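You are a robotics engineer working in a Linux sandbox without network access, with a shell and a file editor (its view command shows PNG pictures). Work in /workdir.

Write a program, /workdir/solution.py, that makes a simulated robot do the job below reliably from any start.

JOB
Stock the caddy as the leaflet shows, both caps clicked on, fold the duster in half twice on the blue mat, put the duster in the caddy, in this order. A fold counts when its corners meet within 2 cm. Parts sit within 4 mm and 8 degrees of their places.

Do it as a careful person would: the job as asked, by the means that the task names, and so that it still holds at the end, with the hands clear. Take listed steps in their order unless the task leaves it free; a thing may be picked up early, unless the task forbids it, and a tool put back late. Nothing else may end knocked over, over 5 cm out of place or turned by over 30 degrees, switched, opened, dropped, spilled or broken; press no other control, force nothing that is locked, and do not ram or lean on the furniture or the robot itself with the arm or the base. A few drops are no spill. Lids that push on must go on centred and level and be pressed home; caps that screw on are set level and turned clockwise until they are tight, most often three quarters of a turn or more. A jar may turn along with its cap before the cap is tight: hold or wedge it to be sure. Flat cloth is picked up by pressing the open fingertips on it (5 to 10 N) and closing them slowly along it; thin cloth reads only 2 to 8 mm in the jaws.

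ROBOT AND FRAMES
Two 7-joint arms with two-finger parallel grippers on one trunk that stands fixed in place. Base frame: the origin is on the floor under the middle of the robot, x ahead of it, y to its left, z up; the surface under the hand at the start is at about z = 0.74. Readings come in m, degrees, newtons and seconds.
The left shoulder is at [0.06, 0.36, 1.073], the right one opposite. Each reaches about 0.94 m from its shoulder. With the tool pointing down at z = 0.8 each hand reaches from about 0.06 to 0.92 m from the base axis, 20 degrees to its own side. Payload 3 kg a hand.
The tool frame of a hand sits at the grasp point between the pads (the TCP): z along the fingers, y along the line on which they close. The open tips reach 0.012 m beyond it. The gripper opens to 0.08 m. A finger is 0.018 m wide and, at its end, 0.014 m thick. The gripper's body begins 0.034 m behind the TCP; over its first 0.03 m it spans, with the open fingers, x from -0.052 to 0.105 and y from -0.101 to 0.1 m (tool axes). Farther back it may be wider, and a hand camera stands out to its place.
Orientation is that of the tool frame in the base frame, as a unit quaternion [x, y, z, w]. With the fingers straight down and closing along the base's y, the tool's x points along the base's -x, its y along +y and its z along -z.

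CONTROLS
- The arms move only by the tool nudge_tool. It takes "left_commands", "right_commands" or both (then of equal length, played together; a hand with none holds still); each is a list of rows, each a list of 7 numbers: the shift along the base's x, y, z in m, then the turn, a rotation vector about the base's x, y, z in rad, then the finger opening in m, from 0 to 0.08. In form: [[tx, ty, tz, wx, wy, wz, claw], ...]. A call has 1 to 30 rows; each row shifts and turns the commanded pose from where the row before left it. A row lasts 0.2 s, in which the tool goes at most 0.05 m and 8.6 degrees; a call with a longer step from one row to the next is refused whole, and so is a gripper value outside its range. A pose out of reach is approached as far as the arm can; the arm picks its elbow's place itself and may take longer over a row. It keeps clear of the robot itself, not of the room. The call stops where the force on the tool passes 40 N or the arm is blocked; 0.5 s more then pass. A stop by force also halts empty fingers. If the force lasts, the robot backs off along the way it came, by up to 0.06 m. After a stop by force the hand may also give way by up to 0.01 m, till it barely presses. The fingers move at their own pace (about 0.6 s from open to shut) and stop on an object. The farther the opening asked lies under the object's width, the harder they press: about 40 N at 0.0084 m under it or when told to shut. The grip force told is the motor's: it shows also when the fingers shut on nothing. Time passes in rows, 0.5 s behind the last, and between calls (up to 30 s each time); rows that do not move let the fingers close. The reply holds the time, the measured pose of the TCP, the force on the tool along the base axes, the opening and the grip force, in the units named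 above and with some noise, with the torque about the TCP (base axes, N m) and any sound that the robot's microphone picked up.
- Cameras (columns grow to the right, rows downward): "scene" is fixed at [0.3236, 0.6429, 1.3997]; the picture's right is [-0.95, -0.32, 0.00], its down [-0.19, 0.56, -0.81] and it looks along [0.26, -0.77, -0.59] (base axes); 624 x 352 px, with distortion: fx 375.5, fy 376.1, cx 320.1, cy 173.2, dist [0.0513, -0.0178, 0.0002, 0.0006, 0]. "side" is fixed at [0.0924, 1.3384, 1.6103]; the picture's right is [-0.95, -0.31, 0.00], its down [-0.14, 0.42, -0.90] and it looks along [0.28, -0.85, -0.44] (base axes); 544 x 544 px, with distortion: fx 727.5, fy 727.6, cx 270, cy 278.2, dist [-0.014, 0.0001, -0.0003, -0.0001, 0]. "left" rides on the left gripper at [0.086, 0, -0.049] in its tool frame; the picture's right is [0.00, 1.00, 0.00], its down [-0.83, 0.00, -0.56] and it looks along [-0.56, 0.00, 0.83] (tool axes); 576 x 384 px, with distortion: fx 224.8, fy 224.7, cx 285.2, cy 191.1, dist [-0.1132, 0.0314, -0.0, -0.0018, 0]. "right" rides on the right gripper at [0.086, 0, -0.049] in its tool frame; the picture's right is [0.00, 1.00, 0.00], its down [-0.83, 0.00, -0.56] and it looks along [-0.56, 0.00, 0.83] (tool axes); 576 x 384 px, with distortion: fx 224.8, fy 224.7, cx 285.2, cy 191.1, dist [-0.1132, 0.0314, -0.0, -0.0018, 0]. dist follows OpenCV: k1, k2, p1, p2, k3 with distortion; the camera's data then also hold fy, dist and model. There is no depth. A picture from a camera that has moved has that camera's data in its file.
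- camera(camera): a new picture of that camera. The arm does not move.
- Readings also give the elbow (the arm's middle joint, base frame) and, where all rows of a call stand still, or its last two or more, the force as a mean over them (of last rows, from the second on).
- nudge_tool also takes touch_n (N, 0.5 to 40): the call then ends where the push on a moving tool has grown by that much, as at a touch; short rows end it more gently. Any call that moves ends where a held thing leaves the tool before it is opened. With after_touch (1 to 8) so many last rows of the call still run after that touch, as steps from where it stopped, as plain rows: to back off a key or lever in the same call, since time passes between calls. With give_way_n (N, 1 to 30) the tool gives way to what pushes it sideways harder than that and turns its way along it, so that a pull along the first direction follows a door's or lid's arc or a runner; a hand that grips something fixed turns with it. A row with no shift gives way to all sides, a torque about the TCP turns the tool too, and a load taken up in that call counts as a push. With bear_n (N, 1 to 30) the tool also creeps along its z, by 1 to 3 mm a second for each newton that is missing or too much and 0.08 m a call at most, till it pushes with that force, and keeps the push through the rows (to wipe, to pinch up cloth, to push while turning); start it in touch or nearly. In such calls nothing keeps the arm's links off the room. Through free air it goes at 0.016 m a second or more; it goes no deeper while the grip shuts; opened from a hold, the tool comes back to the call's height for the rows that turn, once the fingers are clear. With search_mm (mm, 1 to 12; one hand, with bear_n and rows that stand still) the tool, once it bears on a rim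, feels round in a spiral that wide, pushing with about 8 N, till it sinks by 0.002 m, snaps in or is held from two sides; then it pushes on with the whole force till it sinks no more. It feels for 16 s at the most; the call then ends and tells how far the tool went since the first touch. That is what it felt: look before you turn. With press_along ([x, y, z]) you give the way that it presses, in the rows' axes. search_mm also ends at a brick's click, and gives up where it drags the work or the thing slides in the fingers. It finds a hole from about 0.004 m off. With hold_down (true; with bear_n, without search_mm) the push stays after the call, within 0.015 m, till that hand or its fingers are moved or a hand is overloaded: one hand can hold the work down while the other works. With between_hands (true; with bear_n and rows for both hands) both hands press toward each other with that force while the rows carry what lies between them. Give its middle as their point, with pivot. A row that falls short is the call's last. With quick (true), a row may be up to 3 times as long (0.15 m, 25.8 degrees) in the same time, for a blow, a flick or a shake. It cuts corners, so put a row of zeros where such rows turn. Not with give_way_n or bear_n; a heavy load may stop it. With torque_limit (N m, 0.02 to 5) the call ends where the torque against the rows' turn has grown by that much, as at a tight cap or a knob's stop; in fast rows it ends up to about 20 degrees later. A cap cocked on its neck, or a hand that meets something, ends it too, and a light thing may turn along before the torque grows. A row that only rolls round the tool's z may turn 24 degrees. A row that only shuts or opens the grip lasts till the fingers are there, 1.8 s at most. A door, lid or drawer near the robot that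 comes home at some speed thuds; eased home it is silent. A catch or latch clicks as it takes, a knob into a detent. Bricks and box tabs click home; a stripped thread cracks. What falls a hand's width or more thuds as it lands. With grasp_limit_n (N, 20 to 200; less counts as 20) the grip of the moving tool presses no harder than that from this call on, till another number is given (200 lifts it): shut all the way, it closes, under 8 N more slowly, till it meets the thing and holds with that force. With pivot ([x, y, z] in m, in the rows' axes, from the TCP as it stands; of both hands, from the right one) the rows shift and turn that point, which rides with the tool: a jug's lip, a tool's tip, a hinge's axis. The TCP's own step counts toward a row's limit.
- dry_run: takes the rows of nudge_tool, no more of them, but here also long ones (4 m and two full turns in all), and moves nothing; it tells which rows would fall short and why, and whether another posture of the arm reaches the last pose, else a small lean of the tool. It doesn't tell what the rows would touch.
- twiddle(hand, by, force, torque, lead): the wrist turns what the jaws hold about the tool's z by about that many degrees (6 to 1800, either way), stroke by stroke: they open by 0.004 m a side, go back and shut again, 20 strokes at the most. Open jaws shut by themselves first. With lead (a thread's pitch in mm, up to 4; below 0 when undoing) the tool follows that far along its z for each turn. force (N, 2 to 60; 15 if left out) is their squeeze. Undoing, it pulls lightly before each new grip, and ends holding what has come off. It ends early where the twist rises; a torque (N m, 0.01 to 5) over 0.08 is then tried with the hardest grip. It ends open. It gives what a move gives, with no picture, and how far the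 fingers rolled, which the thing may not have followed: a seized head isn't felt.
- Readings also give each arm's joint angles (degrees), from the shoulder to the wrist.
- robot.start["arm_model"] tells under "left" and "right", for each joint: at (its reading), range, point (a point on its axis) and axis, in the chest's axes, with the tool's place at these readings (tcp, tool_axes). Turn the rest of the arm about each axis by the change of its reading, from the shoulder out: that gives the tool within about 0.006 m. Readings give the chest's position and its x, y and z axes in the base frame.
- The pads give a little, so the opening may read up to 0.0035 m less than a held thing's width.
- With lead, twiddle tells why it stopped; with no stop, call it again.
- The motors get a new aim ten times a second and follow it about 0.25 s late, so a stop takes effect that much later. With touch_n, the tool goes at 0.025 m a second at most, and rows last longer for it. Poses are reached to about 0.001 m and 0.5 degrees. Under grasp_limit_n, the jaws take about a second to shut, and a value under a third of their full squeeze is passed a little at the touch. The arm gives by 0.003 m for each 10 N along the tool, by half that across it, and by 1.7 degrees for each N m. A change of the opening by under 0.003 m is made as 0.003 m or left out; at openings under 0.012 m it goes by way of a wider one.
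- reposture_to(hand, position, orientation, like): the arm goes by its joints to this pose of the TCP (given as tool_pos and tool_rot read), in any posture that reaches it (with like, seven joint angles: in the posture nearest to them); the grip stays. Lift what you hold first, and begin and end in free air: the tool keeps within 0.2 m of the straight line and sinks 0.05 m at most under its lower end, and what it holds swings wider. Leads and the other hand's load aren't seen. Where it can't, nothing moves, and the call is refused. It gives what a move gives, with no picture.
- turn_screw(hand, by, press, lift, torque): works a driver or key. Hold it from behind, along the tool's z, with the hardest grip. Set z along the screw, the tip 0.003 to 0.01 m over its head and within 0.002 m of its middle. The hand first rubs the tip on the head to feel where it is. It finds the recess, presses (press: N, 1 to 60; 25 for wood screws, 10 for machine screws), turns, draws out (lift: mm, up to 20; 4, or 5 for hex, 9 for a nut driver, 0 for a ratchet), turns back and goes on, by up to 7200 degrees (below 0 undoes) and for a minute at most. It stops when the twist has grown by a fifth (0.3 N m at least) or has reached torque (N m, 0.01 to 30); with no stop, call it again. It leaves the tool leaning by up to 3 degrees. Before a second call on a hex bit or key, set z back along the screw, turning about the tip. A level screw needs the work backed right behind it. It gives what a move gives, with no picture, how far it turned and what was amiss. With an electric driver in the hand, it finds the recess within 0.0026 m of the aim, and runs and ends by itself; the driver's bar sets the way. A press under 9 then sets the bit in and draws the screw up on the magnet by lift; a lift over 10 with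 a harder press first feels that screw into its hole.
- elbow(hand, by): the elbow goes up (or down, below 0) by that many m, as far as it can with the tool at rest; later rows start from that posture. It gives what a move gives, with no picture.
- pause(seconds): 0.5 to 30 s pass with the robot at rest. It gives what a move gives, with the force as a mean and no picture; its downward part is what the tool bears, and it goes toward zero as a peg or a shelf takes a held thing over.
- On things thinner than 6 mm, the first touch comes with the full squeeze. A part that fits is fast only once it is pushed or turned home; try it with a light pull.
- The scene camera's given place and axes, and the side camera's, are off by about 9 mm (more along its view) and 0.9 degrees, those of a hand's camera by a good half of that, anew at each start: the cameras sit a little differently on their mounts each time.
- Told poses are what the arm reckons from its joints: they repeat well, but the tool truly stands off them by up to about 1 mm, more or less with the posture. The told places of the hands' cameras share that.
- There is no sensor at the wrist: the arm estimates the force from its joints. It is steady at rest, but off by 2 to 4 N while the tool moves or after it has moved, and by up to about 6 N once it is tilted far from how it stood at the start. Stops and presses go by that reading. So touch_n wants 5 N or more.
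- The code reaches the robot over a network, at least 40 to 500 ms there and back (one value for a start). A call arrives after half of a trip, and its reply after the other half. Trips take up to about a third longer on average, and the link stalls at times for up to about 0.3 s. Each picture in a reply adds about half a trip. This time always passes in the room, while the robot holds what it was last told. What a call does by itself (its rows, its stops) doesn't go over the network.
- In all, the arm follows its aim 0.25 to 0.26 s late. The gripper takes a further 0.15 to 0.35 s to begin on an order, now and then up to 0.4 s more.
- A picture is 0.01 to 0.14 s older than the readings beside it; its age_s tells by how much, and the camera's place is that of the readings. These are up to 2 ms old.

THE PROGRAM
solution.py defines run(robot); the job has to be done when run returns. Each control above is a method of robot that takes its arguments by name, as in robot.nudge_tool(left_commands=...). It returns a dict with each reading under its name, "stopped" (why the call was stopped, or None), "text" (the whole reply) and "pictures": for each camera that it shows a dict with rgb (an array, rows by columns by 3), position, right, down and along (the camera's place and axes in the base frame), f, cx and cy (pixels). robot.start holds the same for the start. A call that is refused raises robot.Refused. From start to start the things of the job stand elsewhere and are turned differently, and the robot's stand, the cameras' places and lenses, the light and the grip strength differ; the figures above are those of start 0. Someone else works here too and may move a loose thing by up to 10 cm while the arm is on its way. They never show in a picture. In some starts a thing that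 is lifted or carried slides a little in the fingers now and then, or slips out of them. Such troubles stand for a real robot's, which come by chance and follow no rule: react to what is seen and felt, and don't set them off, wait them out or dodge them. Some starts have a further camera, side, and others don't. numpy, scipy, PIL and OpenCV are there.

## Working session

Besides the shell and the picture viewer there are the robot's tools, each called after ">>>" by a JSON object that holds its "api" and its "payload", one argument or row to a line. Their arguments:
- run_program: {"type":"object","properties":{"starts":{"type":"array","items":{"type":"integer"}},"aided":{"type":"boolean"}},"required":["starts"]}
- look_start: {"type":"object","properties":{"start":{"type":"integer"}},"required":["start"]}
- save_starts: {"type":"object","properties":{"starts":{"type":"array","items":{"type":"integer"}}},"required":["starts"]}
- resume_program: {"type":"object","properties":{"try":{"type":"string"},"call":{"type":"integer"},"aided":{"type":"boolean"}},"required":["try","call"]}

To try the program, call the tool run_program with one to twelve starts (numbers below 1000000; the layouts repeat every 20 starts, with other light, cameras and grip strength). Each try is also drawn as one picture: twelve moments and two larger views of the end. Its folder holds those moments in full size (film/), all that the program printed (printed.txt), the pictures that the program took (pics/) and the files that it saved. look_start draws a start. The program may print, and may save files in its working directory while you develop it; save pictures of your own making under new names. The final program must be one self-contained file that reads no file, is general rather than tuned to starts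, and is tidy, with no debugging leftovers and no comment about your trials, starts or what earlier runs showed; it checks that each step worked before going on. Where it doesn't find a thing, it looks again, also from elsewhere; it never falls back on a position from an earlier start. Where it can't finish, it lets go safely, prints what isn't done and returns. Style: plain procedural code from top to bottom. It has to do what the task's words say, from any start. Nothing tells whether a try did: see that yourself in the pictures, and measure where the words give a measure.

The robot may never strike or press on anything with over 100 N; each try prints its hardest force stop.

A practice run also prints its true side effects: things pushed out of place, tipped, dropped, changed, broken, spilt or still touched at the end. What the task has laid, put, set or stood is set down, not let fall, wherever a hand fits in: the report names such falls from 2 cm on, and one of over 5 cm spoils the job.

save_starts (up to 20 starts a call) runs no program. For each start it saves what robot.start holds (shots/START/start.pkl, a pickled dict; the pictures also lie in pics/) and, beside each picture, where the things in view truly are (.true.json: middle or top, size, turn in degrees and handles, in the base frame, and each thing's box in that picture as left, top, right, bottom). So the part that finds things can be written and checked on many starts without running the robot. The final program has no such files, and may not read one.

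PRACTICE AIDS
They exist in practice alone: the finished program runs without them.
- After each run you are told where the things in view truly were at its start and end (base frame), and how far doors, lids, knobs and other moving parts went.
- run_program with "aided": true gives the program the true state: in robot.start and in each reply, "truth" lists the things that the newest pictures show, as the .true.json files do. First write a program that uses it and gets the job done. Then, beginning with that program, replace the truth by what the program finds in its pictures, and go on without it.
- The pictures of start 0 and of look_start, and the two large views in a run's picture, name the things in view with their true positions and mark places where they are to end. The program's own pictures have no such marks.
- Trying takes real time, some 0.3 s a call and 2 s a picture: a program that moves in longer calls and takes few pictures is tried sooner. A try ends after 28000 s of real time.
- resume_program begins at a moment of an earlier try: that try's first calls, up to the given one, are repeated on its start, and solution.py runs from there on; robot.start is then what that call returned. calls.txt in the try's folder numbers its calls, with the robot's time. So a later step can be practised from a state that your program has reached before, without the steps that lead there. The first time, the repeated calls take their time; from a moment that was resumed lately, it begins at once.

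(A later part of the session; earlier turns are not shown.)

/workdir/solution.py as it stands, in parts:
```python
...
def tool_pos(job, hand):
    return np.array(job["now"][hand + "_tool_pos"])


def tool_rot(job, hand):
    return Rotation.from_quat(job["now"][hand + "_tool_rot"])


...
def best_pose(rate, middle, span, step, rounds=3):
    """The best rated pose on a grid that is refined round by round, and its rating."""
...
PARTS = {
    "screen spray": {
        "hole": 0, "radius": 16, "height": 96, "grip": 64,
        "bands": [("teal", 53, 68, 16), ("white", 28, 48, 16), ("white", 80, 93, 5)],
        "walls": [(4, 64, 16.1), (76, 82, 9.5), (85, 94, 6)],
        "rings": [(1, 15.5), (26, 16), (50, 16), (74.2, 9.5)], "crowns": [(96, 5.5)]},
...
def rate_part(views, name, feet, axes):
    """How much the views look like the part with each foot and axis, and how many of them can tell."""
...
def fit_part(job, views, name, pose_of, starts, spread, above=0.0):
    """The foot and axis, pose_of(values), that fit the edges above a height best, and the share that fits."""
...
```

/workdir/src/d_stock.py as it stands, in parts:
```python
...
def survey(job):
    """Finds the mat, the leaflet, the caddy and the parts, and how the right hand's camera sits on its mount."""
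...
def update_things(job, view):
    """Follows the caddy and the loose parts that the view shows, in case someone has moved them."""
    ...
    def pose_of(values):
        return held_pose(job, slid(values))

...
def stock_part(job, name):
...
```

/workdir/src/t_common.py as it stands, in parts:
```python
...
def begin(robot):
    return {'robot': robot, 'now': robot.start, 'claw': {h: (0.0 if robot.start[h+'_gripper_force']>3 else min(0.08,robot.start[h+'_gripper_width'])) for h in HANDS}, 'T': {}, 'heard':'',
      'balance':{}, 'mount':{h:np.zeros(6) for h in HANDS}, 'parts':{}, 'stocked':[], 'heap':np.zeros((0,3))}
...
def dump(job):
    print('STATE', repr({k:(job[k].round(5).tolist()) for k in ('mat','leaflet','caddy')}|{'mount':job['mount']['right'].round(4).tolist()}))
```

```bash
cd /workdir && cat src/d_stock.py src/t_common.py src/t_stock.py dev.py
```

```text
# ---------------------------------------------------------------- keeping the hand clear

# The hand as boxes in the tool frame: from x, to x, half the width in y, from and to how far behind the TCP.
HAND_BOXES = [(-0.024, 0.024, 0.103, 0.034, 0.11), (-0.034, 0.034, 0.103, 0.06, 0.11),
              (-0.054, 0.0, 0.022, 0.044, 0.1), (0.0, 0.107, 0.02, 0.038, 0.1), (-0.07, 0.06, 0.075, 0.105, 0.32)]


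def clearance(place, angles, opening, points):
    """How near the hand comes to the points."""
    local = facing(*np.ravel(angles)).inv().apply(points - place)
    fingers = [(-0.01, 0.01, opening / 2 + 0.015, -TIP, 0.01), (-0.012, 0.012, opening / 2 + 0.028, 0.01, 0.04)]
    gaps = []
    for low, high, half, near, far in HAND_BOXES + fingers:
        outside = np.abs(local - ((low + high) / 2, 0, -(near + far) / 2)) - ((high - low) / 2, half, (far - near) / 2)
        gaps.append(np.linalg.norm(np.maximum(outside, 0), axis=1) + np.minimum(outside.max(axis=1), 0))
    return np.min(gaps, initial=1.0)


def obstacles(job, but=()):
    """Points on the leaflet, the shelves beside the table, the caddy and the parts."""
    board = board_points(np.linspace(-LEAFLET_HALF, LEAFLET_HALF, 22), np.linspace(0, 1, 16))
    prop = np.array([(0.193 - 0.1 * k, y, 0.185 * k) for y in (-0.19, 0.19) for k in np.linspace(0, 1, 8)])
    shelves = grid(np.arange(-0.1, 0.215, 0.02), -0.025, np.arange(0, 0.6, 0.03))
    rim = np.linspace(-0.09, 0.09, 13)
    caddy = np.vstack([grid(np.linspace(-0.032, 0.032, 5), rim, BLOCK_TOP), grid(TRAY_MIDDLE - 0.09, rim, 0.02),
                       grid(TRAY_MIDDLE + rim, (-0.09, 0.09), 0.02)])
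    points = [placed(np.vstack([board, prop]), job["leaflet"]), placed(shelves, job["mat"]), placed(caddy, job["caddy"])]
    for name, (foot, axis) in job["parts"].items():
        if name not in but:
            side = unit(np.cross(axis, (0.6, 0.0, 0.8)))
            points.append([foot + (z * axis + PARTS[name]["radius"] * heading(turn) @ [side, np.cross(axis, side)]) / 1000
                           for z in np.linspace(0, PARTS[name]["height"], 6) for turn in range(0, 360, 30)])
    return np.vstack(points)


def travel(job, hand, goal, angles, claw=None):
    """Goes up, across and down to the goal, high enough to keep clear of everything."""
    angles = np.append(angles, [0, 0])[:3]
    start, start_angles, points = tool_pos(job, hand), tool_angles(job, hand), obstacles(job)
    for extra in (0.0, 0.05, 0.1, 0.16, 0.22):
        height = min(max(start[2], goal[2], TABLE + 0.13) + extra, max(start[2], goal[2], TABLE + 0.36)) - TABLE
        gaps = [clearance(at(start + k * (goal - start), height), start_angles + k * (angles - start_angles), OPEN, points)
                for k in np.linspace(0, 1, 13)]
        if min(gaps) >= min(0.012, 0.8 * gaps[0], 0.8 * gaps[-1]):
            break
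    stopped = follow(job, {hand: [(at(start, height), None), (at(goal, height), angles), (goal, angles)]}, claw=claw, rest=1)
    if stopped and "arm" in stopped:
        print("travel stopped:", stopped)
    return stopped


def look_from(job, xy, height, yaw, lean=0.0):
    """A picture of the right hand's camera from about this pose, drawn toward the open mat where need be."""
    points, inward = obstacles(job), unit(mat_point(job, 0.15, 0.35) - xy[:2])
    for k in range(16):
        place = at(xy[:2] + 0.015 * k * inward, height)
        if clearance(place, (yaw, lean), OPEN, points) > 0.015 and spare_reach("right", place, (yaw, lean)) > 0:
            break
    travel(job, "right", place, (yaw, lean))
    return look(job, "right")


def best_angles(job, place, opening, but, leans, lift):
    """The yaw and lean with which the right hand has most room at a place and above it."""
    points = obstacles(job, but)
    points = points[np.linalg.norm(points[:, :2] - place[:2], axis=1) < 0.35]
    yaw_now, outward = tool_angles(job, "right")[0], middle_yaw("right", place) - 45

    def merit(angles):
        reach = min(spare_reach("right", place + rise * UP, angles) for rise in (0, lift))
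        if reach < 0:
            return reach - 1
        room = min(clearance(place + rise * UP, angles, opening, points) for rise in (0, lift / 2, lift))
        from_duster = clearance(place, angles, opening, job["heap"])
        return (min(room, 0.016) + 0.3 * min(from_duster, 0.012) + 0.2 * min(reach, 0.015) - 1e-4 * abs(angles[1])
                - 1e-5 * abs(angles[0] - yaw_now) - 4e-5 * max(abs(angles[0] - outward) - 80, 0))

    return max(grid(outward + np.arange(-100, 186, 7.5), leans), key=merit)


# ---------------------------------------------------------------- stocking the caddy

def find_heap(job, views):
    """Points inside the crumpled duster."""
    points = placed(grid(np.arange(0, 0.5, 0.012), np.arange(0, MAT_SIZE[1], 0.012), (0.005, 0.02, 0.035, 0.05)), job["mat"])
    pixels = [project(view, points)[:, None] for view in views]
    seen = np.array([sample(view["masks"]["seen"], own)[:, 0] for view, own in zip(views, pixels)])
    yellow = np.array([sample(view["masks"]["yellow"], own)[:, 0] for view, own in zip(views, pixels)])
    return points[(yellow * seen).sum(axis=0) > np.maximum(0.8 * seen.sum(axis=0), 1.5)]


def survey(job):
    """Finds the mat, the leaflet, the caddy and the parts, and how the right hand's camera sits on its mount."""
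    views = [make_view(job, hand, job["now"]["pictures"][hand]) for hand in HANDS]
    follow(job, {hand: [(at(tool_pos(job, hand), 0.38), None)] for hand in HANDS})
    for ahead in (0.42, 0.58, 0.32):
        follow(job, {"left": [(at((ahead, 0.32), 0.38), -70)], "right": [(at((ahead, -0.2), 0.4), (0, -15))]}, rest=1)
        views += [look(job, hand) for hand in HANDS]
        job["mat"], mat_rating = find_mat(views)
        job["caddy"], caddy_rating = find_caddy(views, (*mat_point(job, 0.25, 0.25), 0), (0.24, 0.24, 180))
        if min(mat_rating, caddy_rating) > 0.4:
            break
    else:
        raise RuntimeError("the mat or the caddy was not found")
    job["leaflet"], _ = find_leaflet(job, views)
    views += [look_from(job, mat_point(job, ahead, left), 0.26, yaw) for ahead, left, yaw in ((0.16, 0.42, 0), (0.26, 0.2, 0))]
    close = [look_from(job, job["caddy"][:2] + ahead * heading(yaw), height, yaw)
             for yaw, height, ahead in ((-75, 0.13, 0.02), (0, 0.13, 0.0), (0, 0.13, 0.08), (80, 0.13, 0.02))]
    rough, _ = find_caddy(close, job["caddy"], (0.12, 0.12, 36))
    values, share = fit_caddy(job, close + views[-1:], rough, np.zeros(6))
    print("calib", values.round(4), share)
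    job["caddy"], job["mount"]["right"] = values[:3], values[3:]
    views = [mounted(view, values[3:]) for view in views[1:-2:2] + views[-2:] + close]
    job["leaflet"], _ = find_leaflet(job, views)
    job["heap"] = find_heap(job, views)
    for name in PARTS:
        pose, rating = find_standing(job, views, name, mat_point(job, 0.3, 0.33), 0.33)
        print(name, pose[0].round(4), round(rating, 2))
        if rating > 0.3:
            job["parts"][name] = pose


def update_things(job, view):
    """Follows the caddy and the loose parts that the view shows, in case someone has moved them."""
    pose, share = fit_caddy(job, [view], job["caddy"])
    outline = caddy_outline(view, job["caddy"])
    near = np.linalg.norm(view["place"][:2] - job["caddy"][:2]) < 0.22
    if near and share < 0.5 and unhidden(job, outline).mean() > 0.5:
        pose, share = fit_caddy(job, [view], find_caddy([view], job["caddy"], (0.12, 0.12, 48))[0])
        print("caddy sought", pose, share)
    if near and share > 0.6 and unhidden(job, outline).mean() > 0.4:
        job["caddy"] = pose
        job["parts"].update({name: (seat_of(job, name), UP) for name in job["stocked"]})
    for name, (foot, axis) in list(job["parts"].items()):
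        rating, count = rate_part([view], name, foot, axis)
        if name not in job["stocked"] and count[0] > 0.9 and rating[0] < 0.2:
            pose, rating = find_standing(job, [view], name, foot, 0.12)
            print("  moved?", name, pose[0].round(4), round(rating, 2))
            if rating > 0.55:
                job["parts"][name] = pose


def search_part(job, name):
    """Looks for a part from one place after another."""
    views = []
    job["parts"].pop(name, None)
    for ahead, left, yaw in ((0.14, 0.36, 0), (0.28, 0.2, 0), (0.24, 0.42, -60), (0.2, 0.36, 80), (0.08, 0.2, 20)):
        views.append(look_from(job, mat_point(job, ahead, left), 0.24, yaw))
        pose, rating = find_standing(job, views, name, mat_point(job, 0.3, 0.33), 0.38)
        print("  search", name, pose[0].round(4), round(rating, 2))
        if len(views) > 1 and rating > 0.4:
            job["parts"][name] = pose
            return
    raise RuntimeError(f"the {name} was not found")


def seat_of(job, name):
    """Where the foot of a part belongs."""
    part = PARTS[name]
    if "on" in part:
        return seat_of(job, part["on"]) + part["seat"] / 1000 * UP
    return placed([(0, HOLES[part["hole"]][0], FLOOR)], job["caddy"])[0]


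def pick_part(job, name):
    """Grips a standing part; returns its foot and axis in the tool frame, or None."""
    part = PARTS[name]
    width, grip = part["radius"] / 500, part["grip"] / 1000
    opening = width + 0.018
    hover = max(0.125, part["height"] / 1000 + 0.035)
    for _ in range(4):
        if name not in job["parts"]:
            search_part(job, name)
        before = {other: pose[0] for other, pose in job["parts"].items()}
        angles = best_angles(job, at(before[name], grip), opening, [name], (0, 10, 20, 30, -15, -30), 0.12)
        travel(job, "right", at(before[name], hover), angles, opening)
        view = look(job, "right")
        update_things(job, view)
        pose, rating = find_standing(job, [view], name, job["parts"][name][0], 0.02)
        print("hover", name, angles.round(), pose[0].round(4), round(rating, 2))
        if rating < 0.4:
            del job["parts"][name]
            continue
        job["parts"][name] = pose
        if all(np.linalg.norm(job["parts"][other][0] - foot) < 0.006 for other, foot in before.items()):
            break
    else:
        return None

    def measure(foot):
        return fit_part(job, [look(job, "right")], name, lambda xy: (at(xy, 0), UP), [foot[:2]], (0.005, 0.005))

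    grip = max(grip, 0.014 + 0.006 * abs(np.sin(np.radians(angles[1]))))
    if move(job, "right", at(pose[0], grip), angles, step=0.02, rest=1):
        return None
    set_claw(job, ["right"], 0, grasp_limit_n=30)
    (foot, _), share = measure(tool_pos(job, "right"))
    print("  grip", tool_pos(job, "right"), jaw_width(job, "right"), foot.round(4), round(share, 2))
    if abs(jaw_width(job, "right") - width + 0.001) > 0.004 or share < 0.4:
        set_claw(job, ["right"], opening)
        return None
    del job["parts"][name]
    into_tool = tool_rot(job, "right").inv()
    return into_tool.apply(foot - tool_pos(job, "right")), into_tool.apply(UP)


def held_pose(job, held):
    return tool_pos(job, "right") + tool_rot(job, "right").apply(held[0]), tool_rot(job, "right").apply(held[1])


def still_held(job, name):
    return jaw_width(job, "right") > 0.008


def track_held(job, view, name, held):
    """How the part lies in the fingers now: it may have slid or swung between the pads."""
    def slid(values):
        values = np.asarray(values, float)
        swing = Rotation.from_rotvec(values[..., 2:3] * (0, 1, 0), degrees=True)
        return swing.apply(held[0]) + values[..., :2] @ [(1, 0, 0), (0, 0, 1)], swing.apply(held[1])

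    def pose_of(values):
        return held_pose(job, slid(values))

    _, unmoved = fit_part(job, [view], name, pose_of, [np.zeros(3)], (1e-5, 1e-5, 0.01))
    rough, rating = best_pose(lambda values: rate_part([view], name, *pose_of(values))[0],
                              (0, 0.004, 0), (0.009, 0.021, 40), (0.003, 0.003, 5))
    starts = [np.zeros(3)] + [rough + (x, -0.6 * x, swing) for x in (-0.004, 0, 0.004) for swing in (-6, 0, 6)]
    (foot, axis), share = fit_part(job, [view], name, pose_of, starts, (0.004, 0.004, 6))
    into_tool = tool_rot(job, "right").inv()
    new = into_tool.apply(foot - tool_pos(job, "right")), into_tool.apply(axis)
    print("  held", round(unmoved, 2), round(share, 2), round(rating, 2), ((new[0] - held[0]) * 1000).round(1), (57.3 * (new[1] - held[1])).round(1))
    return held if unmoved > share - 0.12 else new


def bring_over(job, held, goal, yaw):
    """The hand's place and angles that set the held part upright with its foot at the goal."""
    angles = (yaw, np.degrees(np.arctan2(-held[1][0], -held[1][2])))
    return goal - facing(*angles).apply(held[0]), angles


def push_home(job, name, held, seat):
    """Lowers the part into its hole or clicks the cap on; returns whether it is home."""
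    def left_to_go():
        return held_pose(job, held)[0][2] - seat[2]

    is_cap = "on" in PARTS[name]
    job["heard"] = ""
    shift(job, "right", -(left_to_go() + 0.004) * UP, step=0.0025, touch_n=6)
    print("  touch", round(left_to_go(), 4), job["heard"], ((held_pose(job, held)[0] - seat) * 1000).round(1))
    if left_to_go() > 0.006:
        play(job, {"right": [[0] * 7] * 4}, bear_n=6, search_mm=4, press_along=[0, 0, -1])
        shift(job, "right", -(left_to_go() + 0.004) * UP, step=0.0025, touch_n=6)
        print("  searched", round(left_to_go(), 4), job["heard"], ((held_pose(job, held)[0] - seat) * 1000).round(1))
    if is_cap and "snap" not in job["heard"] and left_to_go() < 0.006:
        shift(job, "right", -(left_to_go() + 0.011) * UP, step=0.0015, touch_n=28, grasp_limit_n=45)
        print("  pressed", round(left_to_go(), 4), job["heard"])
    return "snap" in job["heard"] if is_cap else left_to_go() < 0.006


def is_seated(job, view, name):
    """Whether the view shows the part in its place; its exact foot is noted."""
    seat = seat_of(job, name)
    (foot, _), share = fit_part(job, [view], name, lambda xy: (np.append(xy, seat[2]), UP), [seat[:2]], (0.003, 0.003), BLOCK_TOP + 0.003)
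    print("  seated", name, ((foot - seat) * 1000).round(1), round(share, 2))
    return share > 0.5 and np.linalg.norm(foot - seat) < 0.004


def place_part(job, name, held):
    """Carries the held part to its place and lets go of it there."""
    part = PARTS[name]
    base = part.get("on")
    opening = part["radius"] / 500 + 0.012
    mouth = (PARTS[base]["height"] - part["seat"]) / 1000 if base else BLOCK_TOP - FLOOR
    shift(job, "right", (TABLE + 0.118 - held_pose(job, held)[0][2]) * UP, step=0.025)
    for _ in range(4):
        if not still_held(job, name):
            break
        place, (_, lean) = bring_over(job, held, seat_of(job, name), 0)
        yaw = best_angles(job, at(seat_of(job, name), place[2] - TABLE), opening, [base], [lean], 0.06)[0]
        travel(job, "right", *bring_over(job, held, seat_of(job, name) + (mouth + 0.015) * UP, yaw))
        if not still_held(job, name):
            break
        view, planned = look(job, "right"), seat_of(job, name)
        held = track_held(job, view, name, held)
        job["parts"][name] = held_pose(job, held)
        update_things(job, view)
        del job["parts"][name]
        seat = seat_of(job, name)
        print("  over", yaw.round(), job["caddy"].round(4))
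        if np.linalg.norm(seat - planned) > 0.008:
            continue
        move(job, "right", *bring_over(job, held, seat + (mouth + 0.003) * UP, yaw), step=0.006, rest=1)
        if push_home(job, name, held, seat):
            break
        shift(job, "right", (mouth + 0.02) * UP, step=0.01)
    else:
        raise RuntimeError(f"the {name} does not go into its place")
    set_claw(job, ["right"], opening)
    move(job, "right", at(tool_pos(job, "right"), max(0.135, tool_pos(job, "right")[2] - TABLE)), step=0.02, rest=1)


def stock_part(job, name):
    for _ in range(6):
        held = pick_part(job, name)
        if held is None:
            continue
        place_part(job, name, held)
        view = look(job, "right")
        update_things(job, view)
        if is_seated(job, view, name):
            job["stocked"].append(name)
            job["parts"][name] = (seat_of(job, name), UP)
            return
    raise RuntimeError(f"the {name} is not in its place")

def say(job, tag, hand='right'):
    n=job['now']
    print(tag, n['clock'], n[hand+'_tool_pos'], n[hand+'_wrist_force'], n[hand+'_gripper_width'], n[hand+'_gripper_force'], (n['stopped'] or '')[:20])
def begin(robot):
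    return {'robot': robot, 'now': robot.start, 'claw': {h: (0.0 if robot.start[h+'_gripper_force']>3 else min(0.08,robot.start[h+'_gripper_width'])) for h in HANDS}, 'T': {}, 'heard':'',
      'balance':{}, 'mount':{h:np.zeros(6) for h in HANDS}, 'parts':{}, 'stocked':[], 'heap':np.zeros((0,3))}
_play = play
def play(job, rows, **o):
    s = _play(job, rows, **o)
    if s and 'as much as was asked' not in s: print('STOP', job['now']['clock'], s)
    x={k:v for k,v in job['now'].items() if not k.startswith(('left_','right_','chest','text','clock','stopped','pict','truth','arm_m')) and 'joints allow' not in k}
    if x: print('NOTE', job['now']['clock'], x)
    return s
def dump(job):
    print('STATE', repr({k:(job[k].round(5).tolist()) for k in ('mat','leaflet','caddy')}|{'mount':job['mount']['right'].round(4).tolist()}))

def run(robot):
    job = begin(robot)
    survey(job)
    try:
        for name in PARTS:
            stock_part(job, name)
    except RuntimeError as e: print('FAILED', e)
    dump(job)
    print('.'*3000)
import json,cv2,numpy as np,glob
def load(f):
    f=f.replace('.png','')
    p=json.load(open(f+'.json'))
    for k in ('position','right','down','along','dist'): p[k]=np.array(p[k],float)
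    p['rgb']=cv2.imread(f+'.png')[:,:,::-1].copy()
    return p
def K(p): return np.array([[p['f'],0,p['cx']],[0,p['fy'],p['cy']],[0,0,1]])
def proj(p,X):
    X=np.asarray(X,float); A=np.array([p['right'],p['down'],p['along']])
    c=(X-p['position'])@A.T; x=c[...,0]/c[...,2]; y=c[...,1]/c[...,2]; r=x*x+y*y
    k1,k2,p1,p2,k3=p['dist']; g=1+k1*r+k2*r*r+k3*r**3
    return np.stack([p['f']*(x*g+2*p1*x*y+p2*(r+2*x*x))+p['cx'],p['fy']*(y*g+p1*(r+2*y*y)+2*p2*x*y)+p['cy']],-1)
def ortho(p,c,z,half,res):
    t=np.arange(-half,half,res)
    X=np.stack(np.broadcast_arrays(c[0]-t[:,None],c[1]-t[None,:],z),-1)
    uv=proj(p,X).astype(np.float32)
    return cv2.remap(p['rgb'],uv[...,0],uv[...,1],cv2.INTER_CUBIC)
def ray(p,uv):
    x=cv2.undistortPoints(np.array(uv,float).reshape(-1,1,2),K(p),p['dist']).reshape(2)
    d=x[0]*p['right']+x[1]*p['down']+p['along']; return d/np.linalg.norm(d)
def tri(obs):
    A=np.zeros((3,3));b=np.zeros(3)
    for p,uv in obs:
        d=ray(p,uv);M=np.eye(3)-np.outer(d,d);A+=M;b+=M@p['position']
    return np.linalg.solve(A,b)
import types,pickle
from scipy.spatial.transform import Rotation
def lib(*names):
    m=types.ModuleType('m'); src=''.join(open(f).read() for f in sorted(glob.glob('src/[a-s]_*.py')))
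    open('/tmp/lib.py','w').write(src); exec(compile(src,'/tmp/lib.py','exec'),m.__dict__); return m
_A=np.array([[0,1,0],[-0.827,0,-0.5622],[-0.5622,0,0.827]])
def newjob(): return {'now':{},'balance':{},'mount':{'left':np.zeros(6),'right':np.zeros(6)},'parts':{}}
def view_of(S,job,f,w=0.08):
    p=load(f); h='left' if 'left' in f else 'right'
    Rm=Rotation.from_matrix(np.array([p['right'],p['down'],p['along']]).T@_A)
    job['now'].update({h+'_tool_pos':p['position']-Rm.apply([0.0855,0,-0.0488]),h+'_tool_rot':Rm.as_quat(),h+'_gripper_width':w})
    v=S.make_view(job,h,p); v['rgb']=p['rgb']; return v
def truths(s):
    T={}
    for f in glob.glob(f'shots/{s}/pics/*.true.json'):
        for t in json.load(open(f))['things']: T[t['name']+('_t' if 'top' in t else '')]=t
    return T
np.set_printoptions(precision=4,suppress=True,linewidth=200)
```

```bash
cd /workdir && python - <<'E'
import re
s=open('src/d_stock.py').read()
old=s[s.index("    _, unmoved = fit_part(job, [view], name, pose_of, [np.zeros(3)], (1e-5"):s.index("def bring_over")]
new='''    (foot, axis), share = fit_part(job, [view], name, pose_of, [np.zeros(3)], (0.0005, 0.0005, 1.5))
    first = share
    if share < 0.7:
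        rough, _ = best_pose(lambda values: rate_part([view], name, *pose_of(values))[0],
                             (0, 0.004, 0), (0.009, 0.021, 40), (0.003, 0.003, 5))
        starts = [rough + (x, -0.6 * x, swing) for x in (-0.004, 0, 0.004) for swing in (-6, 0, 6)]
        starts += [(0, down, swing) for down in (0, 0.003, 0.006) for swing in (-6, 0, 6)]
        moved, moved_share = fit_part(job, [view], name, pose_of, starts, (0.002, 0.003, 6))
        if moved_share > share + 0.15:
            (foot, axis), share = moved, moved_share
    into_tool = tool_rot(job, "right").inv()
    new = into_tool.apply(foot - tool_pos(job, "right")), into_tool.apply(axis)
    print("  held", round(first, 2), round(share, 2), ((new[0] - held[0]) * 1000).round(1), (57.3 * (new[1] - held[1])).round(1))
    return new


'''
s=s.replace(old,new)
s=s.replace('def update_things(job, view):','def update_things(job, view, held=None):')
s=s.replace('if name not in job["stocked"] and count[0] > 0.9','if name not in job["stocked"] + [held] and count[0] > 0.9')
s=s.replace('''        update_things(job, view)
        del job["parts"][name]''','''        update_things(job, view, name)
        del job["parts"][name]''')
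open('src/d_stock.py','w').write(s)
E
cat > src/t_stock.py <<'E'

def run(robot):
    job = begin(robot)
    try:
        survey(job)
        for name in PARTS:
            stock_part(job, name)
    except RuntimeError as e: print('FAILED', e)
    dump(job)
    print(' '*2500)
E
cat src/[a-s]_*.py src/t_common.py src/t_stock.py > solution.py
```

```text
(no output)
```

>>> {"api": "run_program", "payload": {
  "starts": [2,4,10,11],
  "aided": true
}}

```text
start 2: the program ran to its end; ended at 259 s after 118 calls; force stops 7, the hardest at 54 N; side effects: ck pen is still touched; picture: runs/009_start2/film.png
truly, at the start (base frame, m): screen spray middle [0.645, -0.112, 0.788], turned -2.0 degrees; swab tube middle [0.859, -0.442, 0.775], turned -165.0 degrees; dusting brush middle [0.79, -0.149, 0.777], turned -145.0 degrees; key cleaner middle [0.836, -0.268, 0.78], turned -106.0 degrees; spray cap middle [0.564, -0.124, 0.753], turned -67.0 degrees; tube cap middle [0.682, -0.165, 0.748], turned -146.0 degrees; duster middle [0.65, 0.013, 0.765], its own corners [[0.609, 0.004, 0.741], [0.631, -0.064, 0.741], [0.585, -0.053, 0.741], [0.716, 0.047, 0.741]], 18% lying open; blue mat top [0.847, -0.158, 0.74], turned -90.0 degrees; caddy top [0.631, -0.347, 0.744], turned -130.0 degrees; keyboard middle [0.39, -0.708, 1.044], turned 180.0 degrees; caddy middle [0.655, -0.368, 0.752], turned -130.0 degrees; postal box lid flap middle [0.702, 0.3, 0.741], turned to 0.0 degrees (shut 90.0, open 0.0)
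truly, at the end (base frame, m): screen spray middle [0.769, -0.377, 0.792], turned -3.0 degrees; swab tube middle [0.735, -0.416, 0.779], turned -119.0 degrees; dusting brush middle [0.705, -0.452, 0.781], turned -146.0 degrees; key cleaner middle [0.684, -0.451, 0.965], turned -47.0 degrees; spray cap middle [0.769, -0.377, 0.831], turned -69.0 degrees; tube cap middle [0.735, -0.416, 0.815], turned -145.0 degrees; duster middle [0.65, 0.013, 0.765], its own corners [[0.609, 0.004, 0.741], [0.631, -0.064, 0.741], [0.585, -0.053, 0.741], [0.716, 0.047, 0.741]], 18% lying open; blue mat top [0.847, -0.158, 0.74], turned -90.0 degrees; caddy top [0.631, -0.347, 0.744], turned -130.0 degrees; caddy middle [0.655, -0.368, 0.752], turned -130.0 degrees; keyboard middle [0.39, -0.708, 1.044], turned 180.0 degrees; postal box right lid wing middle [0.59, 0.394, 0.741], turned to 0.0 degrees (shut 90.0, open 0.0); postal box right back ear middle [0.58, 0.5, 0.741], turned to 0.0 degrees (shut 90.0, open 0.0)
truly, parts that move: postal box lid flap turns from 90 (shut) to 0 (open) degrees: 0 at the start, 0 to 0 on the way, 0 at the end; postal box right lid wing turns from 90 (shut) to 0 (open) degrees: 0 at the start, 0 to 0 on the way, 0 at the end; postal box right back ear turns from 90 (shut) to 0 (open) degrees: 0 at the start, 0 to 0 on the way, 0 at the end

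start 4: the program ran to its end; ended at 447 s after 208 calls; force stops 0; side effects: none; picture: runs/009_start4/film.png
truly, at the start (base frame, m): screen spray middle [0.437, -0.24, 0.788], turned 23.0 degrees; swab tube middle [0.598, -0.274, 0.775], turned 95.0 degrees; dusting brush middle [0.524, -0.213, 0.777], turned 43.0 degrees; key cleaner middle [0.531, -0.341, 0.78], turned -100.0 degrees; spray cap middle [0.22, -0.231, 0.753], turned -96.0 degrees; tube cap middle [0.243, -0.134, 0.748], turned 131.0 degrees; duster middle [0.455, 0.002, 0.76], its own corners [[0.42, -0.008, 0.741], [0.476, -0.066, 0.741], [0.437, -0.082, 0.772], [0.509, 0.114, 0.742]], 24% lying open; blue mat top [0.547, -0.157, 0.74], turned -90.0 degrees; caddy top [0.342, -0.386, 0.744], turned -90.0 degrees; caddy middle [0.374, -0.386, 0.752], turned -90.0 degrees; caddy leaflet middle [0.755, -0.204, 0.873], turned -96.0 degrees
truly, at the end (base frame, m): screen spray middle [0.467, -0.318, 0.792], turned -26.0 degrees; swab tube middle [0.466, -0.372, 0.779], turned 135.0 degrees; dusting brush middle [0.466, -0.415, 0.781], turned -167.0 degrees; key cleaner middle [0.467, -0.457, 0.784], turned -63.0 degrees; spray cap middle [0.467, -0.318, 0.831], turned -99.0 degrees; tube cap middle [0.466, -0.372, 0.815], turned -12.0 degrees; duster middle [0.455, 0.002, 0.76], its own corners [[0.42, -0.008, 0.741], [0.476, -0.066, 0.741], [0.437, -0.082, 0.772], [0.509, 0.114, 0.742]], 24% lying open; blue mat top [0.547, -0.157, 0.74], turned -90.0 degrees; caddy top [0.342, -0.386, 0.744], turned -90.0 degrees; caddy middle [0.374, -0.386, 0.752], turned -90.0 degrees; postal box lid flap middle [0.402, 0.3, 0.741], turned to 0.0 degrees (shut 90.0, open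 0.0); caddy leaflet middle [0.755, -0.204, 0.873], turned -96.0 degrees; postal box lid middle [0.402, 0.397, 0.741], turned to 0.0 degrees (shut 90.0, open 0.0); postal box left lid wing middle [0.514, 0.394, 0.741], turned to 0.0 degrees (shut 90.0, open 0.0); postal box right lid wing middle [0.29, 0.394, 0.741], turned to 0.0 degrees (shut 90.0, open 0.0); postal box back wall middle [0.402, 0.499, 0.741], turned to -0.0 degrees (shut 90.0, open 0.0)
truly, parts that move: postal box lid flap turns from 90 (shut) to 0 (open) degrees: 0 at the start, 0 to 0 on the way, 0 at the end; postal box lid turns from 90 (shut) to 0 (open) degrees: 0 at the start, 0 to 0 on the way, 0 at the end; postal box left lid wing turns from 90 (shut) to 0 (open) degrees: 0 at the start, 0 to 0 on the way, 0 at the end; postal box right lid wing turns from 90 (shut) to 0 (open) degrees: 0 at the start, 0 to 0 on the way, 0 at the end; postal box back wall turns from 90 (shut) to 0 (open) degrees: -0 at the start, -0 to -0 on the way, -0 at the end; postal box left back ear turns from 90 (shut) to 0 (open) degrees: 0 at the start, 0 to 0 on the way, 0 at the end

start 10: the program ran to its end; ended at 159 s after 98 calls; force stops 0; side effects: none; picture: runs/009_start10/film.png
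truly, at the start (base frame, m): screen spray middle [0.81, -0.245, 0.788], turned 131.0 degrees; swab tube middle [0.861, -0.35, 0.775], turned -166.0 degrees; dusting brush middle [0.53, -0.099, 0.777], turned -66.0 degrees; key cleaner middle [0.77, -0.356, 0.78], turned -123.0 degrees; spray cap middle [0.778, -0.185, 0.753], turned -50.0 degrees; tube cap middle [0.596, -0.171, 0.748], turned 161.0 degrees; duster middle [0.604, -0.04, 0.76], its own corners [[0.568, -0.051, 0.741], [0.624, -0.114, 0.741], [0.566, -0.116, 0.792], [0.665, 0.08, 0.742]], 25% lying open; blue mat top [0.797, -0.158, 0.74], turned -90.0 degrees; caddy top [0.632, -0.313, 0.744], turned 173.0 degrees; postal box lid flap middle [0.652, 0.3, 0.741], turned to 0.0 degrees (shut 90.0, open 0.0); caddy middle [0.628, -0.345, 0.752], turned 173.0 degrees; keyboard middle [0.34, -0.708, 1.044], turned 180.0 degrees; postal box lid middle [0.652, 0.397, 0.741], turned to 0.0 degrees (shut 90.0, open 0.0); postal box left lid wing middle [0.764, 0.394, 0.741], turned to 0.0 degrees (shut 90.0, open 0.0); caddy leaflet middle [0.965, -0.081, 0.873], turned -90.0 degrees; postal box right lid wing middle [0.54, 0.394, 0.741], turned to 0.0 degrees (shut 90.0, open 0.0)
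truly, at the end (base frame, m): screen spray middle [0.683, -0.445, 0.792], turned 119.0 degrees; swab tube middle [0.633, -0.439, 0.779], turned 133.0 degrees; dusting brush middle [0.588, -0.434, 0.781], turned -106.0 degrees; key cleaner middle [0.546, -0.428, 0.784], turned -124.0 degrees; spray cap middle [0.683, -0.445, 0.831], turned -48.0 degrees; tube cap middle [0.633, -0.439, 0.815], turned 111.0 degrees; duster middle [0.604, -0.04, 0.76], its own corners [[0.568, -0.051, 0.741], [0.624, -0.114, 0.741], [0.566, -0.116, 0.792], [0.665, 0.08, 0.742]], 25% lying open; blue mat top [0.797, -0.158, 0.74], turned -90.0 degrees; caddy top [0.632, -0.313, 0.744], turned 173.0 degrees; caddy middle [0.629, -0.345, 0.752], turned 173.0 degrees; keyboard middle [0.34, -0.708, 1.044], turned 180.0 degrees; postal box right lid wing middle [0.54, 0.394, 0.741], turned to 0.0 degrees (shut 90.0, open 0.0); tool box lid middle [0.32, -0.747, 0.732], turned to -0.0 degrees (shut 0.0, open 105.0); postal box right back ear middle [0.53, 0.5, 0.741], turned to 0.0 degrees (shut 90.0, open 0.0); postal box lid flap middle [0.652, 0.3, 0.741], turned to 0.0 degrees (shut 90.0, open 0.0)
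truly, parts that move: postal box lid flap turns from 90 (shut) to 0 (open) degrees: 0 at the start, 0 to 0 on the way, 0 at the end; postal box lid turns from 90 (shut) to 0 (open) degrees: 0 at the start, 0 to 0 on the way, 0 at the end; postal box left lid wing turns from 90 (shut) to 0 (open) degrees: 0 at the start, 0 to 0 on the way, 0 at the end; postal box right lid wing turns from 90 (shut) to 0 (open) degrees: 0 at the start, 0 to 0 on the way, 0 at the end; postal box right back ear turns from 90 (shut) to 0 (open) degrees: 0 at the start, 0 to 0 on the way, 0 at the end; tool box lid turns from 0 (shut) to 105 (open) degrees: -0 at the start, -0 to -0 on the way, -0 at the end

start 11: the program ran to its end; ended at 59 s after 36 calls; force stops 0; side effects: none; picture: runs/009_start11/film.png
truly, at the start (base frame, m): screen spray middle [0.737, -0.382, 0.788], turned 149.0 degrees; swab tube middle [0.5, -0.222, 0.775], turned 146.0 degrees; dusting brush middle [0.561, -0.242, 0.777], turned -60.0 degrees; key cleaner middle [0.438, -0.23, 0.78], turned -52.0 degrees; spray cap middle [0.357, -0.205, 0.753], turned 171.0 degrees; tube cap middle [0.45, -0.145, 0.748], turned 136.0 degrees; duster middle [0.385, -0.012, 0.762], its own corners [[0.339, -0.019, 0.741], [0.392, -0.098, 0.741], [0.33, -0.057, 0.783], [0.477, 0.069, 0.743]], 19% lying open; blue mat top [0.547, -0.157, 0.74], turned -90.0 degrees; caddy top [0.342, -0.386, 0.744], turned -90.0 degrees; caddy middle [0.374, -0.386, 0.752], turned -90.0 degrees; keyboard middle [0.09, -0.708, 1.044], turned -180.0 degrees; postal box lid flap middle [0.402, 0.3, 0.741], turned to 0.0 degrees (shut 90.0, open 0.0); caddy leaflet middle [0.746, -0.123, 0.873], turned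 -90.0 degrees
truly, at the end (base frame, m): screen spray middle [0.737, -0.382, 0.788], turned 149.0 degrees; swab tube middle [0.5, -0.222, 0.775], turned 146.0 degrees; dusting brush middle [0.561, -0.242, 0.777], turned -60.0 degrees; key cleaner middle [0.438, -0.23, 0.78], turned -52.0 degrees; spray cap middle [0.357, -0.205, 0.753], turned 171.0 degrees; tube cap middle [0.45, -0.145, 0.748], turned 136.0 degrees; duster middle [0.385, -0.012, 0.762], its own corners [[0.339, -0.019, 0.741], [0.392, -0.098, 0.741], [0.33, -0.057, 0.783], [0.477, 0.069, 0.743]], 19% lying open; blue mat top [0.547, -0.157, 0.74], turned -90.0 degrees; caddy top [0.342, -0.386, 0.744], turned -90.0 degrees; caddy leaflet middle [0.746, -0.123, 0.873], turned -90.0 degrees; caddy middle [0.374, -0.386, 0.752], turned -90.0 degrees; postal box lid flap middle [0.402, 0.3, 0.741], turned to 0.0 degrees (shut 90.0, open 0.0); postal box lid middle [0.402, 0.397, 0.741], turned to 0.0 degrees (shut 90.0, open 0.0); postal box left lid wing middle [0.514, 0.394, 0.741], turned to 0.0 degrees (shut 90.0, open 0.0); postal box right lid wing middle [0.29, 0.394, 0.741], turned to 0.0 degrees (shut 90.0, open 0.0); postal box back wall middle [0.402, 0.499, 0.741], turned to -0.0 degrees (shut 90.0, open 0.0)
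truly, parts that move: postal box lid flap turns from 90 (shut) to 0 (open) degrees: 0 at the start, 0 to 0 on the way, 0 at the end; postal box lid turns from 90 (shut) to 0 (open) degrees: 0 at the start, 0 to 0 on the way, 0 at the end; postal box left lid wing turns from 90 (shut) to 0 (open) degrees: 0 at the start, 0 to 0 on the way, 0 at the end; postal box right lid wing turns from 90 (shut) to 0 (open) degrees: 0 at the start, 0 to 0 on the way, 0 at the end; postal box back wall turns from 90 (shut) to 0 (open) degrees: -0 at the start, -0 to -0 on the way, -0 at the end; postal box left back ear turns from 90 (shut) to 0 (open) degrees: 0 at the start, 0 to 0 on the way, 0 at the end
```

```bash
cd /workdir && ls -la --time-style=full-iso runs/009_*/printed.txt; for s in 2 11; do echo == $s; cut -c1-260 runs/009_start$s/printed.txt | grep -v '^ *$'; done
```

```text
-rw-r--r-- 1 agent agent 5299 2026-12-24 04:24:28.578328871 +0000 runs/009_start10/printed.txt
-rw-r--r-- 1 agent agent 5798 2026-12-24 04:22:51.255124487 +0000 runs/009_start11/printed.txt
-rw-r--r-- 1 agent agent 8520 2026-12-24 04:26:01.598435565 +0000 runs/009_start2/printed.txt
-rw-r--r-- 1 agent agent 8782 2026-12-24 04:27:46.578319979 +0000 runs/009_start4/printed.txt
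== 2
calib [  0.7251  -0.4283 -40.3006  -0.4308  -1.3724   4.7242  -0.1289  -0.2762
  -0.2493] 0.9872408293460925
screen spray [ 0.6445 -0.1134  0.74  ] 0.57
spray cap [ 0.5635 -0.1254  0.74  ] 0.51
swab tube [ 0.8585 -0.4427  0.74  ] 0.81
tube cap [ 0.6819 -0.1657  0.74  ] 0.59
dusting brush [ 0.7898 -0.1501  0.74  ] 0.89
key cleaner [ 0.8351 -0.2689  0.74  ] 0.87
hover screen spray [80.  0.] [ 0.6448 -0.1136  0.74  ] 0.81
  grip [ 0.645  -0.1131  0.8035] 0.0309 [ 0.6447 -0.1132  0.74  ] 0.93
  held 0.79 0.79 [-0.1 -0.   0.1] [0.1 0.  0. ]
  moved? spray cap [ 0.576  -0.1445  0.74  ] 0.32
  moved? dusting brush [ 0.7883 -0.128   0.74  ] 0.0
  over 79.0 [  0.7253  -0.4284 -40.3558]
  touch 0.0002  [0.2 0.3 0.2]
  seated screen spray [0.2 0.2 0. ] 0.9
hover spray cap [75.  0.] [ 0.5639 -0.125   0.74  ] 0.76
  grip [ 0.564  -0.1253  0.7573] 0.0241 [ 0.5642 -0.1239  0.74  ] 0.55
  held 1.0 1.0 [-0.  -0.  -0.5] [1.2 0.  0. ]
  moved? tube cap [ 0.682 -0.166  0.74 ] 0.13
  over 71.0 [  0.7252  -0.4282 -40.3298]
  touch 0.0013  [1.5 1.  1.3]
NOTE 71.8 {'heard': 'snap'}
  pressed -0.0 snap
  moved? tube cap [ 0.682  -0.1661  0.74  ] 0.14
  seated spray cap [0.5 0.  0. ] 1.0
hover swab tube [ 7. 10.] [ 0.8585 -0.4428  0.74  ] 0.95
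  grip [ 0.8581 -0.4429  0.7939] 0.025 [ 0.8582 -0.4429  0.74  ] 0.98
  held 0.78 0.78 [ 0.2  0.  -0. ] [-0.4  0.   0.1]
  moved? tube cap [ 0.6831 -0.1897  0.74  ] 0.18
  moved? key cleaner [ 0.9572 -0.3545  0.74  ] 0.1
  over 53.0 [  0.7251  -0.4282 -40.3439]
  touch 0.0002  [0.1 0.  0.2]
  moved? tube cap [ 0.6816 -0.1665  0.74  ] 0.27
  moved? key cleaner [ 0.83   -0.2497  0.74  ] 0.27
  seated swab tube [-0.4  0.4  0. ] 0.95
hover tube cap [52.  0.] [ 0.6818 -0.1656  0.74  ] 0.83
  grip [ 0.6818 -0.1652  0.754 ] 0.026 [ 0.6829 -0.1639  0.74  ] 0.55
  held 0.85 0.85 [-0.2  0.  -0.3] [2.6 0.  0.1]
  moved? key cleaner [ 0.8259 -0.2578  0.74  ] 0.29
  over 53.0 [  0.725   -0.4282 -40.3363]
  touch 0.0007  [1.2 1.3 0.7]
NOTE 115.6 {'heard': 'snap'}
  pressed -0.0009 snap
  seated tube cap [0. 0. 0.] 0.95
hover dusting brush [51.  0.] [ 0.7896 -0.1502  0.74  ] 0.95
  grip [ 0.7902 -0.1501  0.784 ] 0.0189 [ 0.7896 -0.15    0.74  ] 0.94
  held 1.0 1.0 [ 0.6  0.  -0.2] [-0.9 -0.   0. ]
  over 49.0 [  0.725   -0.4283 -40.3383]
  touch 0.0002  [ 1.  -0.4  0.2]
  seated dusting brush [1.4 0.  0. ] 0.97
hover key cleaner [34.  0.] [ 0.835  -0.2688  0.74  ] 0.88
  grip [ 0.8345 -0.2692  0.798 ] 0.0171 [ 0.8356 -0.2685  0.74  ] 0.9
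NOTE 150.9 {'right hand out of reach, approached as far as the arm can': 'row 5 (row 5: the arm is stretched; short by 0.036 m and 0.0 degrees)'}
  held 0.98 0.98 [-0.2  0.   0.1] [-0. -0.  0.]
  over 84.0 [  0.7249  -0.4285 -40.34  ]
STOP 163.4 stopped in row 24 (right hand): the force on the tool passed its limit at 46 N (the readings are from after the stop); the commanded pose is now the measured one
NOTE 163.4 {'stops so far': '1, the hardest at 46 N'}
NOTE 164.6 {'stops so far': '1, the hardest at 46 N'}
  touch 0.0709  [28.6 40.  70.9]
NOTE 181.9 {'the right tool went since the first touch': [0.0017, 0.004, 0.0001], 'stops so far': '1, the hardest at 46 N'}
NOTE 183.2 {'stops so far': '1, the hardest at 46 N'}
  searched 0.0704  [30.5 43.8 70.4]
NOTE 184.9 {'stops so far': '1, the hardest at 46 N'}
STOP 187.1 stopped in row 8 (right hand): the force on the tool passed its limit at 54 N (the readings are from after the stop); the commanded pose is now the measured one
NOTE 187.1 {'stops so far': '2, the hardest at 54 N'}
  held 0.8 0.8 [-1.6 -0.  -0.2] [1.4 0.  0. ]
  over 84.0 [  0.725   -0.4293 -40.7633]
STOP 190.9 stopped in row 14 (right hand): the force on the tool passed its limit at 40 N (the readings are from after the stop); the commanded pose is now the measured one
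NOTE 190.9 {'stops so far': '3, the hardest at 54 N'}
NOTE 192.2 {'stops so far': '3, the hardest at 54 N'}
  touch 0.2285  [ 10.6  34.  228.5]
NOTE 204.9 {'stops so far': '3, the hardest at 54 N'}
NOTE 206.4 {'stops so far': '3, the hardest at 54 N'}
  searched 0.1437  [ 10.9  33.8 143.7]
NOTE 208.1 {'stops so far': '3, the hardest at 54 N'}
STOP 209.9 stopped in row 5 (right hand): the force on the tool passed its limit at 47 N (the readings are from after the stop); the commanded pose is now the measured one
NOTE 209.9 {'stops so far': '4, the hardest at 54 N'}
  held 0.74 0.74 [1.  0.  0.1] [-0.9 -0.  -0. ]
  over 84.0 [  0.7252  -0.4291 -40.6498]
STOP 213.3 stopped in row 12 (right hand): the force on the tool passed its limit at 40 N (the readings are from after the stop); the commanded pose is now the measured one
NOTE 213.3 {'stops so far': '5, the hardest at 54 N'}
NOTE 214.5 {'stops so far': '5, the hardest at 54 N'}
  touch 0.2356  [  6.2  29.7 235.6]
NOTE 227.2 {'stops so far': '5, the hardest at 54 N'}
NOTE 234.0 {'stops so far': '5, the hardest at 54 N'}
  searched 0.085  [ 6.8 29.8 85. ]
NOTE 235.7 {'stops so far': '5, the hardest at 54 N'}
STOP 237.9 stopped in row 8 (right hand): the force on the tool passed its limit at 47 N (the readings are from after the stop); the commanded pose is now the measured one
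NOTE 237.9 {'stops so far': '6, the hardest at 54 N'}
  held 0.86 0.86 [-1.  0.  0.] [ 0.9 -0.   0. ]
  over 84.0 [  0.7248  -0.4294 -40.6975]
STOP 242.0 stopped in row 16 (right hand): the force on the tool passed its limit at 40 N (the readings are from after the stop); the commanded pose is now the measured one
NOTE 242.0 {'stops so far': '7, the hardest at 54 N'}
NOTE 243.4 {'stops so far': '7, the hardest at 54 N'}
  touch 0.2198  [  5.8  26.4 219.8]
NOTE 256.1 {'stops so far': '7, the hardest at 54 N'}
NOTE 257.5 {'stops so far': '7, the hardest at 54 N'}
  searched 0.1373  [  6.1  26.4 137.3]
NOTE 259.2 {'stops so far': '7, the hardest at 54 N'}
FAILED the key cleaner does not go into its place
STATE {'mat': [0.503, -0.5176, 0.2], 'leaflet': [0.90867, -0.05407, -9.4], 'caddy': [0.7248, -0.4294, -40.69746], 'mount': [-0.4308, -1.3724, 4.7242, -0.1289, -0.2762, -0.2493]}
== 11
NOTE 1.4 {'head pan, tilt': [-10.1, 53.9]}
NOTE 4.2 {'head pan, tilt': [-10.1, 53.9]}
NOTE 8.4 {'head pan, tilt': [-10.1, 53.9]}
NOTE 11.4 {'head pan, tilt': [-10.1, 53.9]}
NOTE 15.6 {'head pan, tilt': [-10.1, 53.9]}
NOTE 19.2 {'head pan, tilt': [-10.1, 53.9]}
NOTE 21.2 {'head pan, tilt': [-10.1, 53.9]}
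NOTE 24.9 {'head pan, tilt': [-10.1, 53.9]}
calib [ 0.466  -0.3858 -0.1541  2.7761  0.8226  4.5692 -0.0918 -0.0161 -0.2676] 0.9779735682819384
screen spray [ 0.7381 -0.3827  0.74  ] 0.71
spray cap [ 0.3573 -0.2049  0.74  ] 0.49
swab tube [ 0.5001 -0.2219  0.74  ] 0.72
tube cap [ 0.4503 -0.1453  0.74  ] 0.57
dusting brush [ 0.5617 -0.2421  0.74  ] 0.87
key cleaner [ 0.4378 -0.2306  0.74  ] 0.79
NOTE 33.0 {'head pan, tilt': [-10.1, 53.9]}
  moved? tube cap [ 0.4421 -0.152   0.74  ] 0.7
hover screen spray [78. 30.] [ 0.7366 -0.3827  0.74  ] 0.85
NOTE 36.0 {'head pan, tilt': [-10.1, 53.9]}
hover screen spray [78. 30.] [ 0.7368 -0.3823  0.74  ] 0.84
STOP 38.2 stopped in row 5 (right hand): the arm was blocked; the commanded pose is now the measured one
NOTE 38.2 {'the right forearm leant on something, up to 15 N': '', 'head pan, tilt': [-10.1, 53.9], 'stops so far': 1}
NOTE 40.1 {'head pan, tilt': [-10.1, 53.9], 'stops so far': 1}
hover screen spray [78. 30.] [ 0.7367 -0.3827  0.74  ] 0.85
STOP 42.2 stopped in row 4 (right hand): the arm was blocked; the commanded pose is now the measured one
NOTE 42.2 {'the right forearm leant on something, up to 22 N': '', 'head pan, tilt': [-10.1, 53.9], 'stops so far': 2}
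NOTE 44.2 {'head pan, tilt': [-10.1, 53.9], 'stops so far': 2}
hover screen spray [78. 30.] [ 0.7366 -0.3826  0.74  ] 0.84
STOP 46.6 stopped in row 4 (right hand): the arm was blocked; the commanded pose is now the measured one
NOTE 46.6 {'the right forearm leant on something, up to 13 N': '', 'head pan, tilt': [-10.1, 53.9], 'stops so far': 3}
NOTE 48.7 {'the right forearm leant on something, up to 7 N': '', 'head pan, tilt': [-10.1, 53.9], 'stops so far': 3}
hover screen spray [78. 30.] [ 0.7369 -0.3825  0.74  ] 0.86
STOP 50.8 stopped in row 4 (right hand): the arm was blocked; the commanded pose is now the measured one
NOTE 50.8 {'the right forearm leant on something, up to 11 N': '', 'head pan, tilt': [-10.1, 53.9], 'stops so far': 4}
NOTE 52.7 {'the right forearm leant on something, up to 8 N': '', 'head pan, tilt': [-10.1, 53.9], 'stops so far': 4}
hover screen spray [78. 30.] [ 0.7367 -0.3826  0.74  ] 0.86
STOP 54.7 stopped in row 4 (right hand): the arm was blocked; the commanded pose is now the measured one
NOTE 54.7 {'the right forearm leant on something, up to 18 N': '', 'head pan, tilt': [-10.1, 53.9], 'stops so far': 5}
NOTE 56.4 {'the right forearm leant on something, up to 6 N': '', 'head pan, tilt': [-10.1, 53.9], 'stops so far': 5}
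hover screen spray [78. 30.] [ 0.7367 -0.3826  0.74  ] 0.86
STOP 58.5 stopped in row 4 (right hand): the arm was blocked; the commanded pose is now the measured one
NOTE 58.5 {'the right forearm leant on something, up to 20 N': '', 'head pan, tilt': [-10.1, 53.9], 'stops so far': 6}
FAILED the screen spray is not in its place
STATE {'mat': [0.1976, -0.52, 0.0], 'leaflet': [0.6506, -0.127, 0.8], 'caddy': [0.46597, -0.3858, -0.15414], 'mount': [2.7761, 0.8226, 4.5692, -0.0918, -0.0161, -0.2676]}
```

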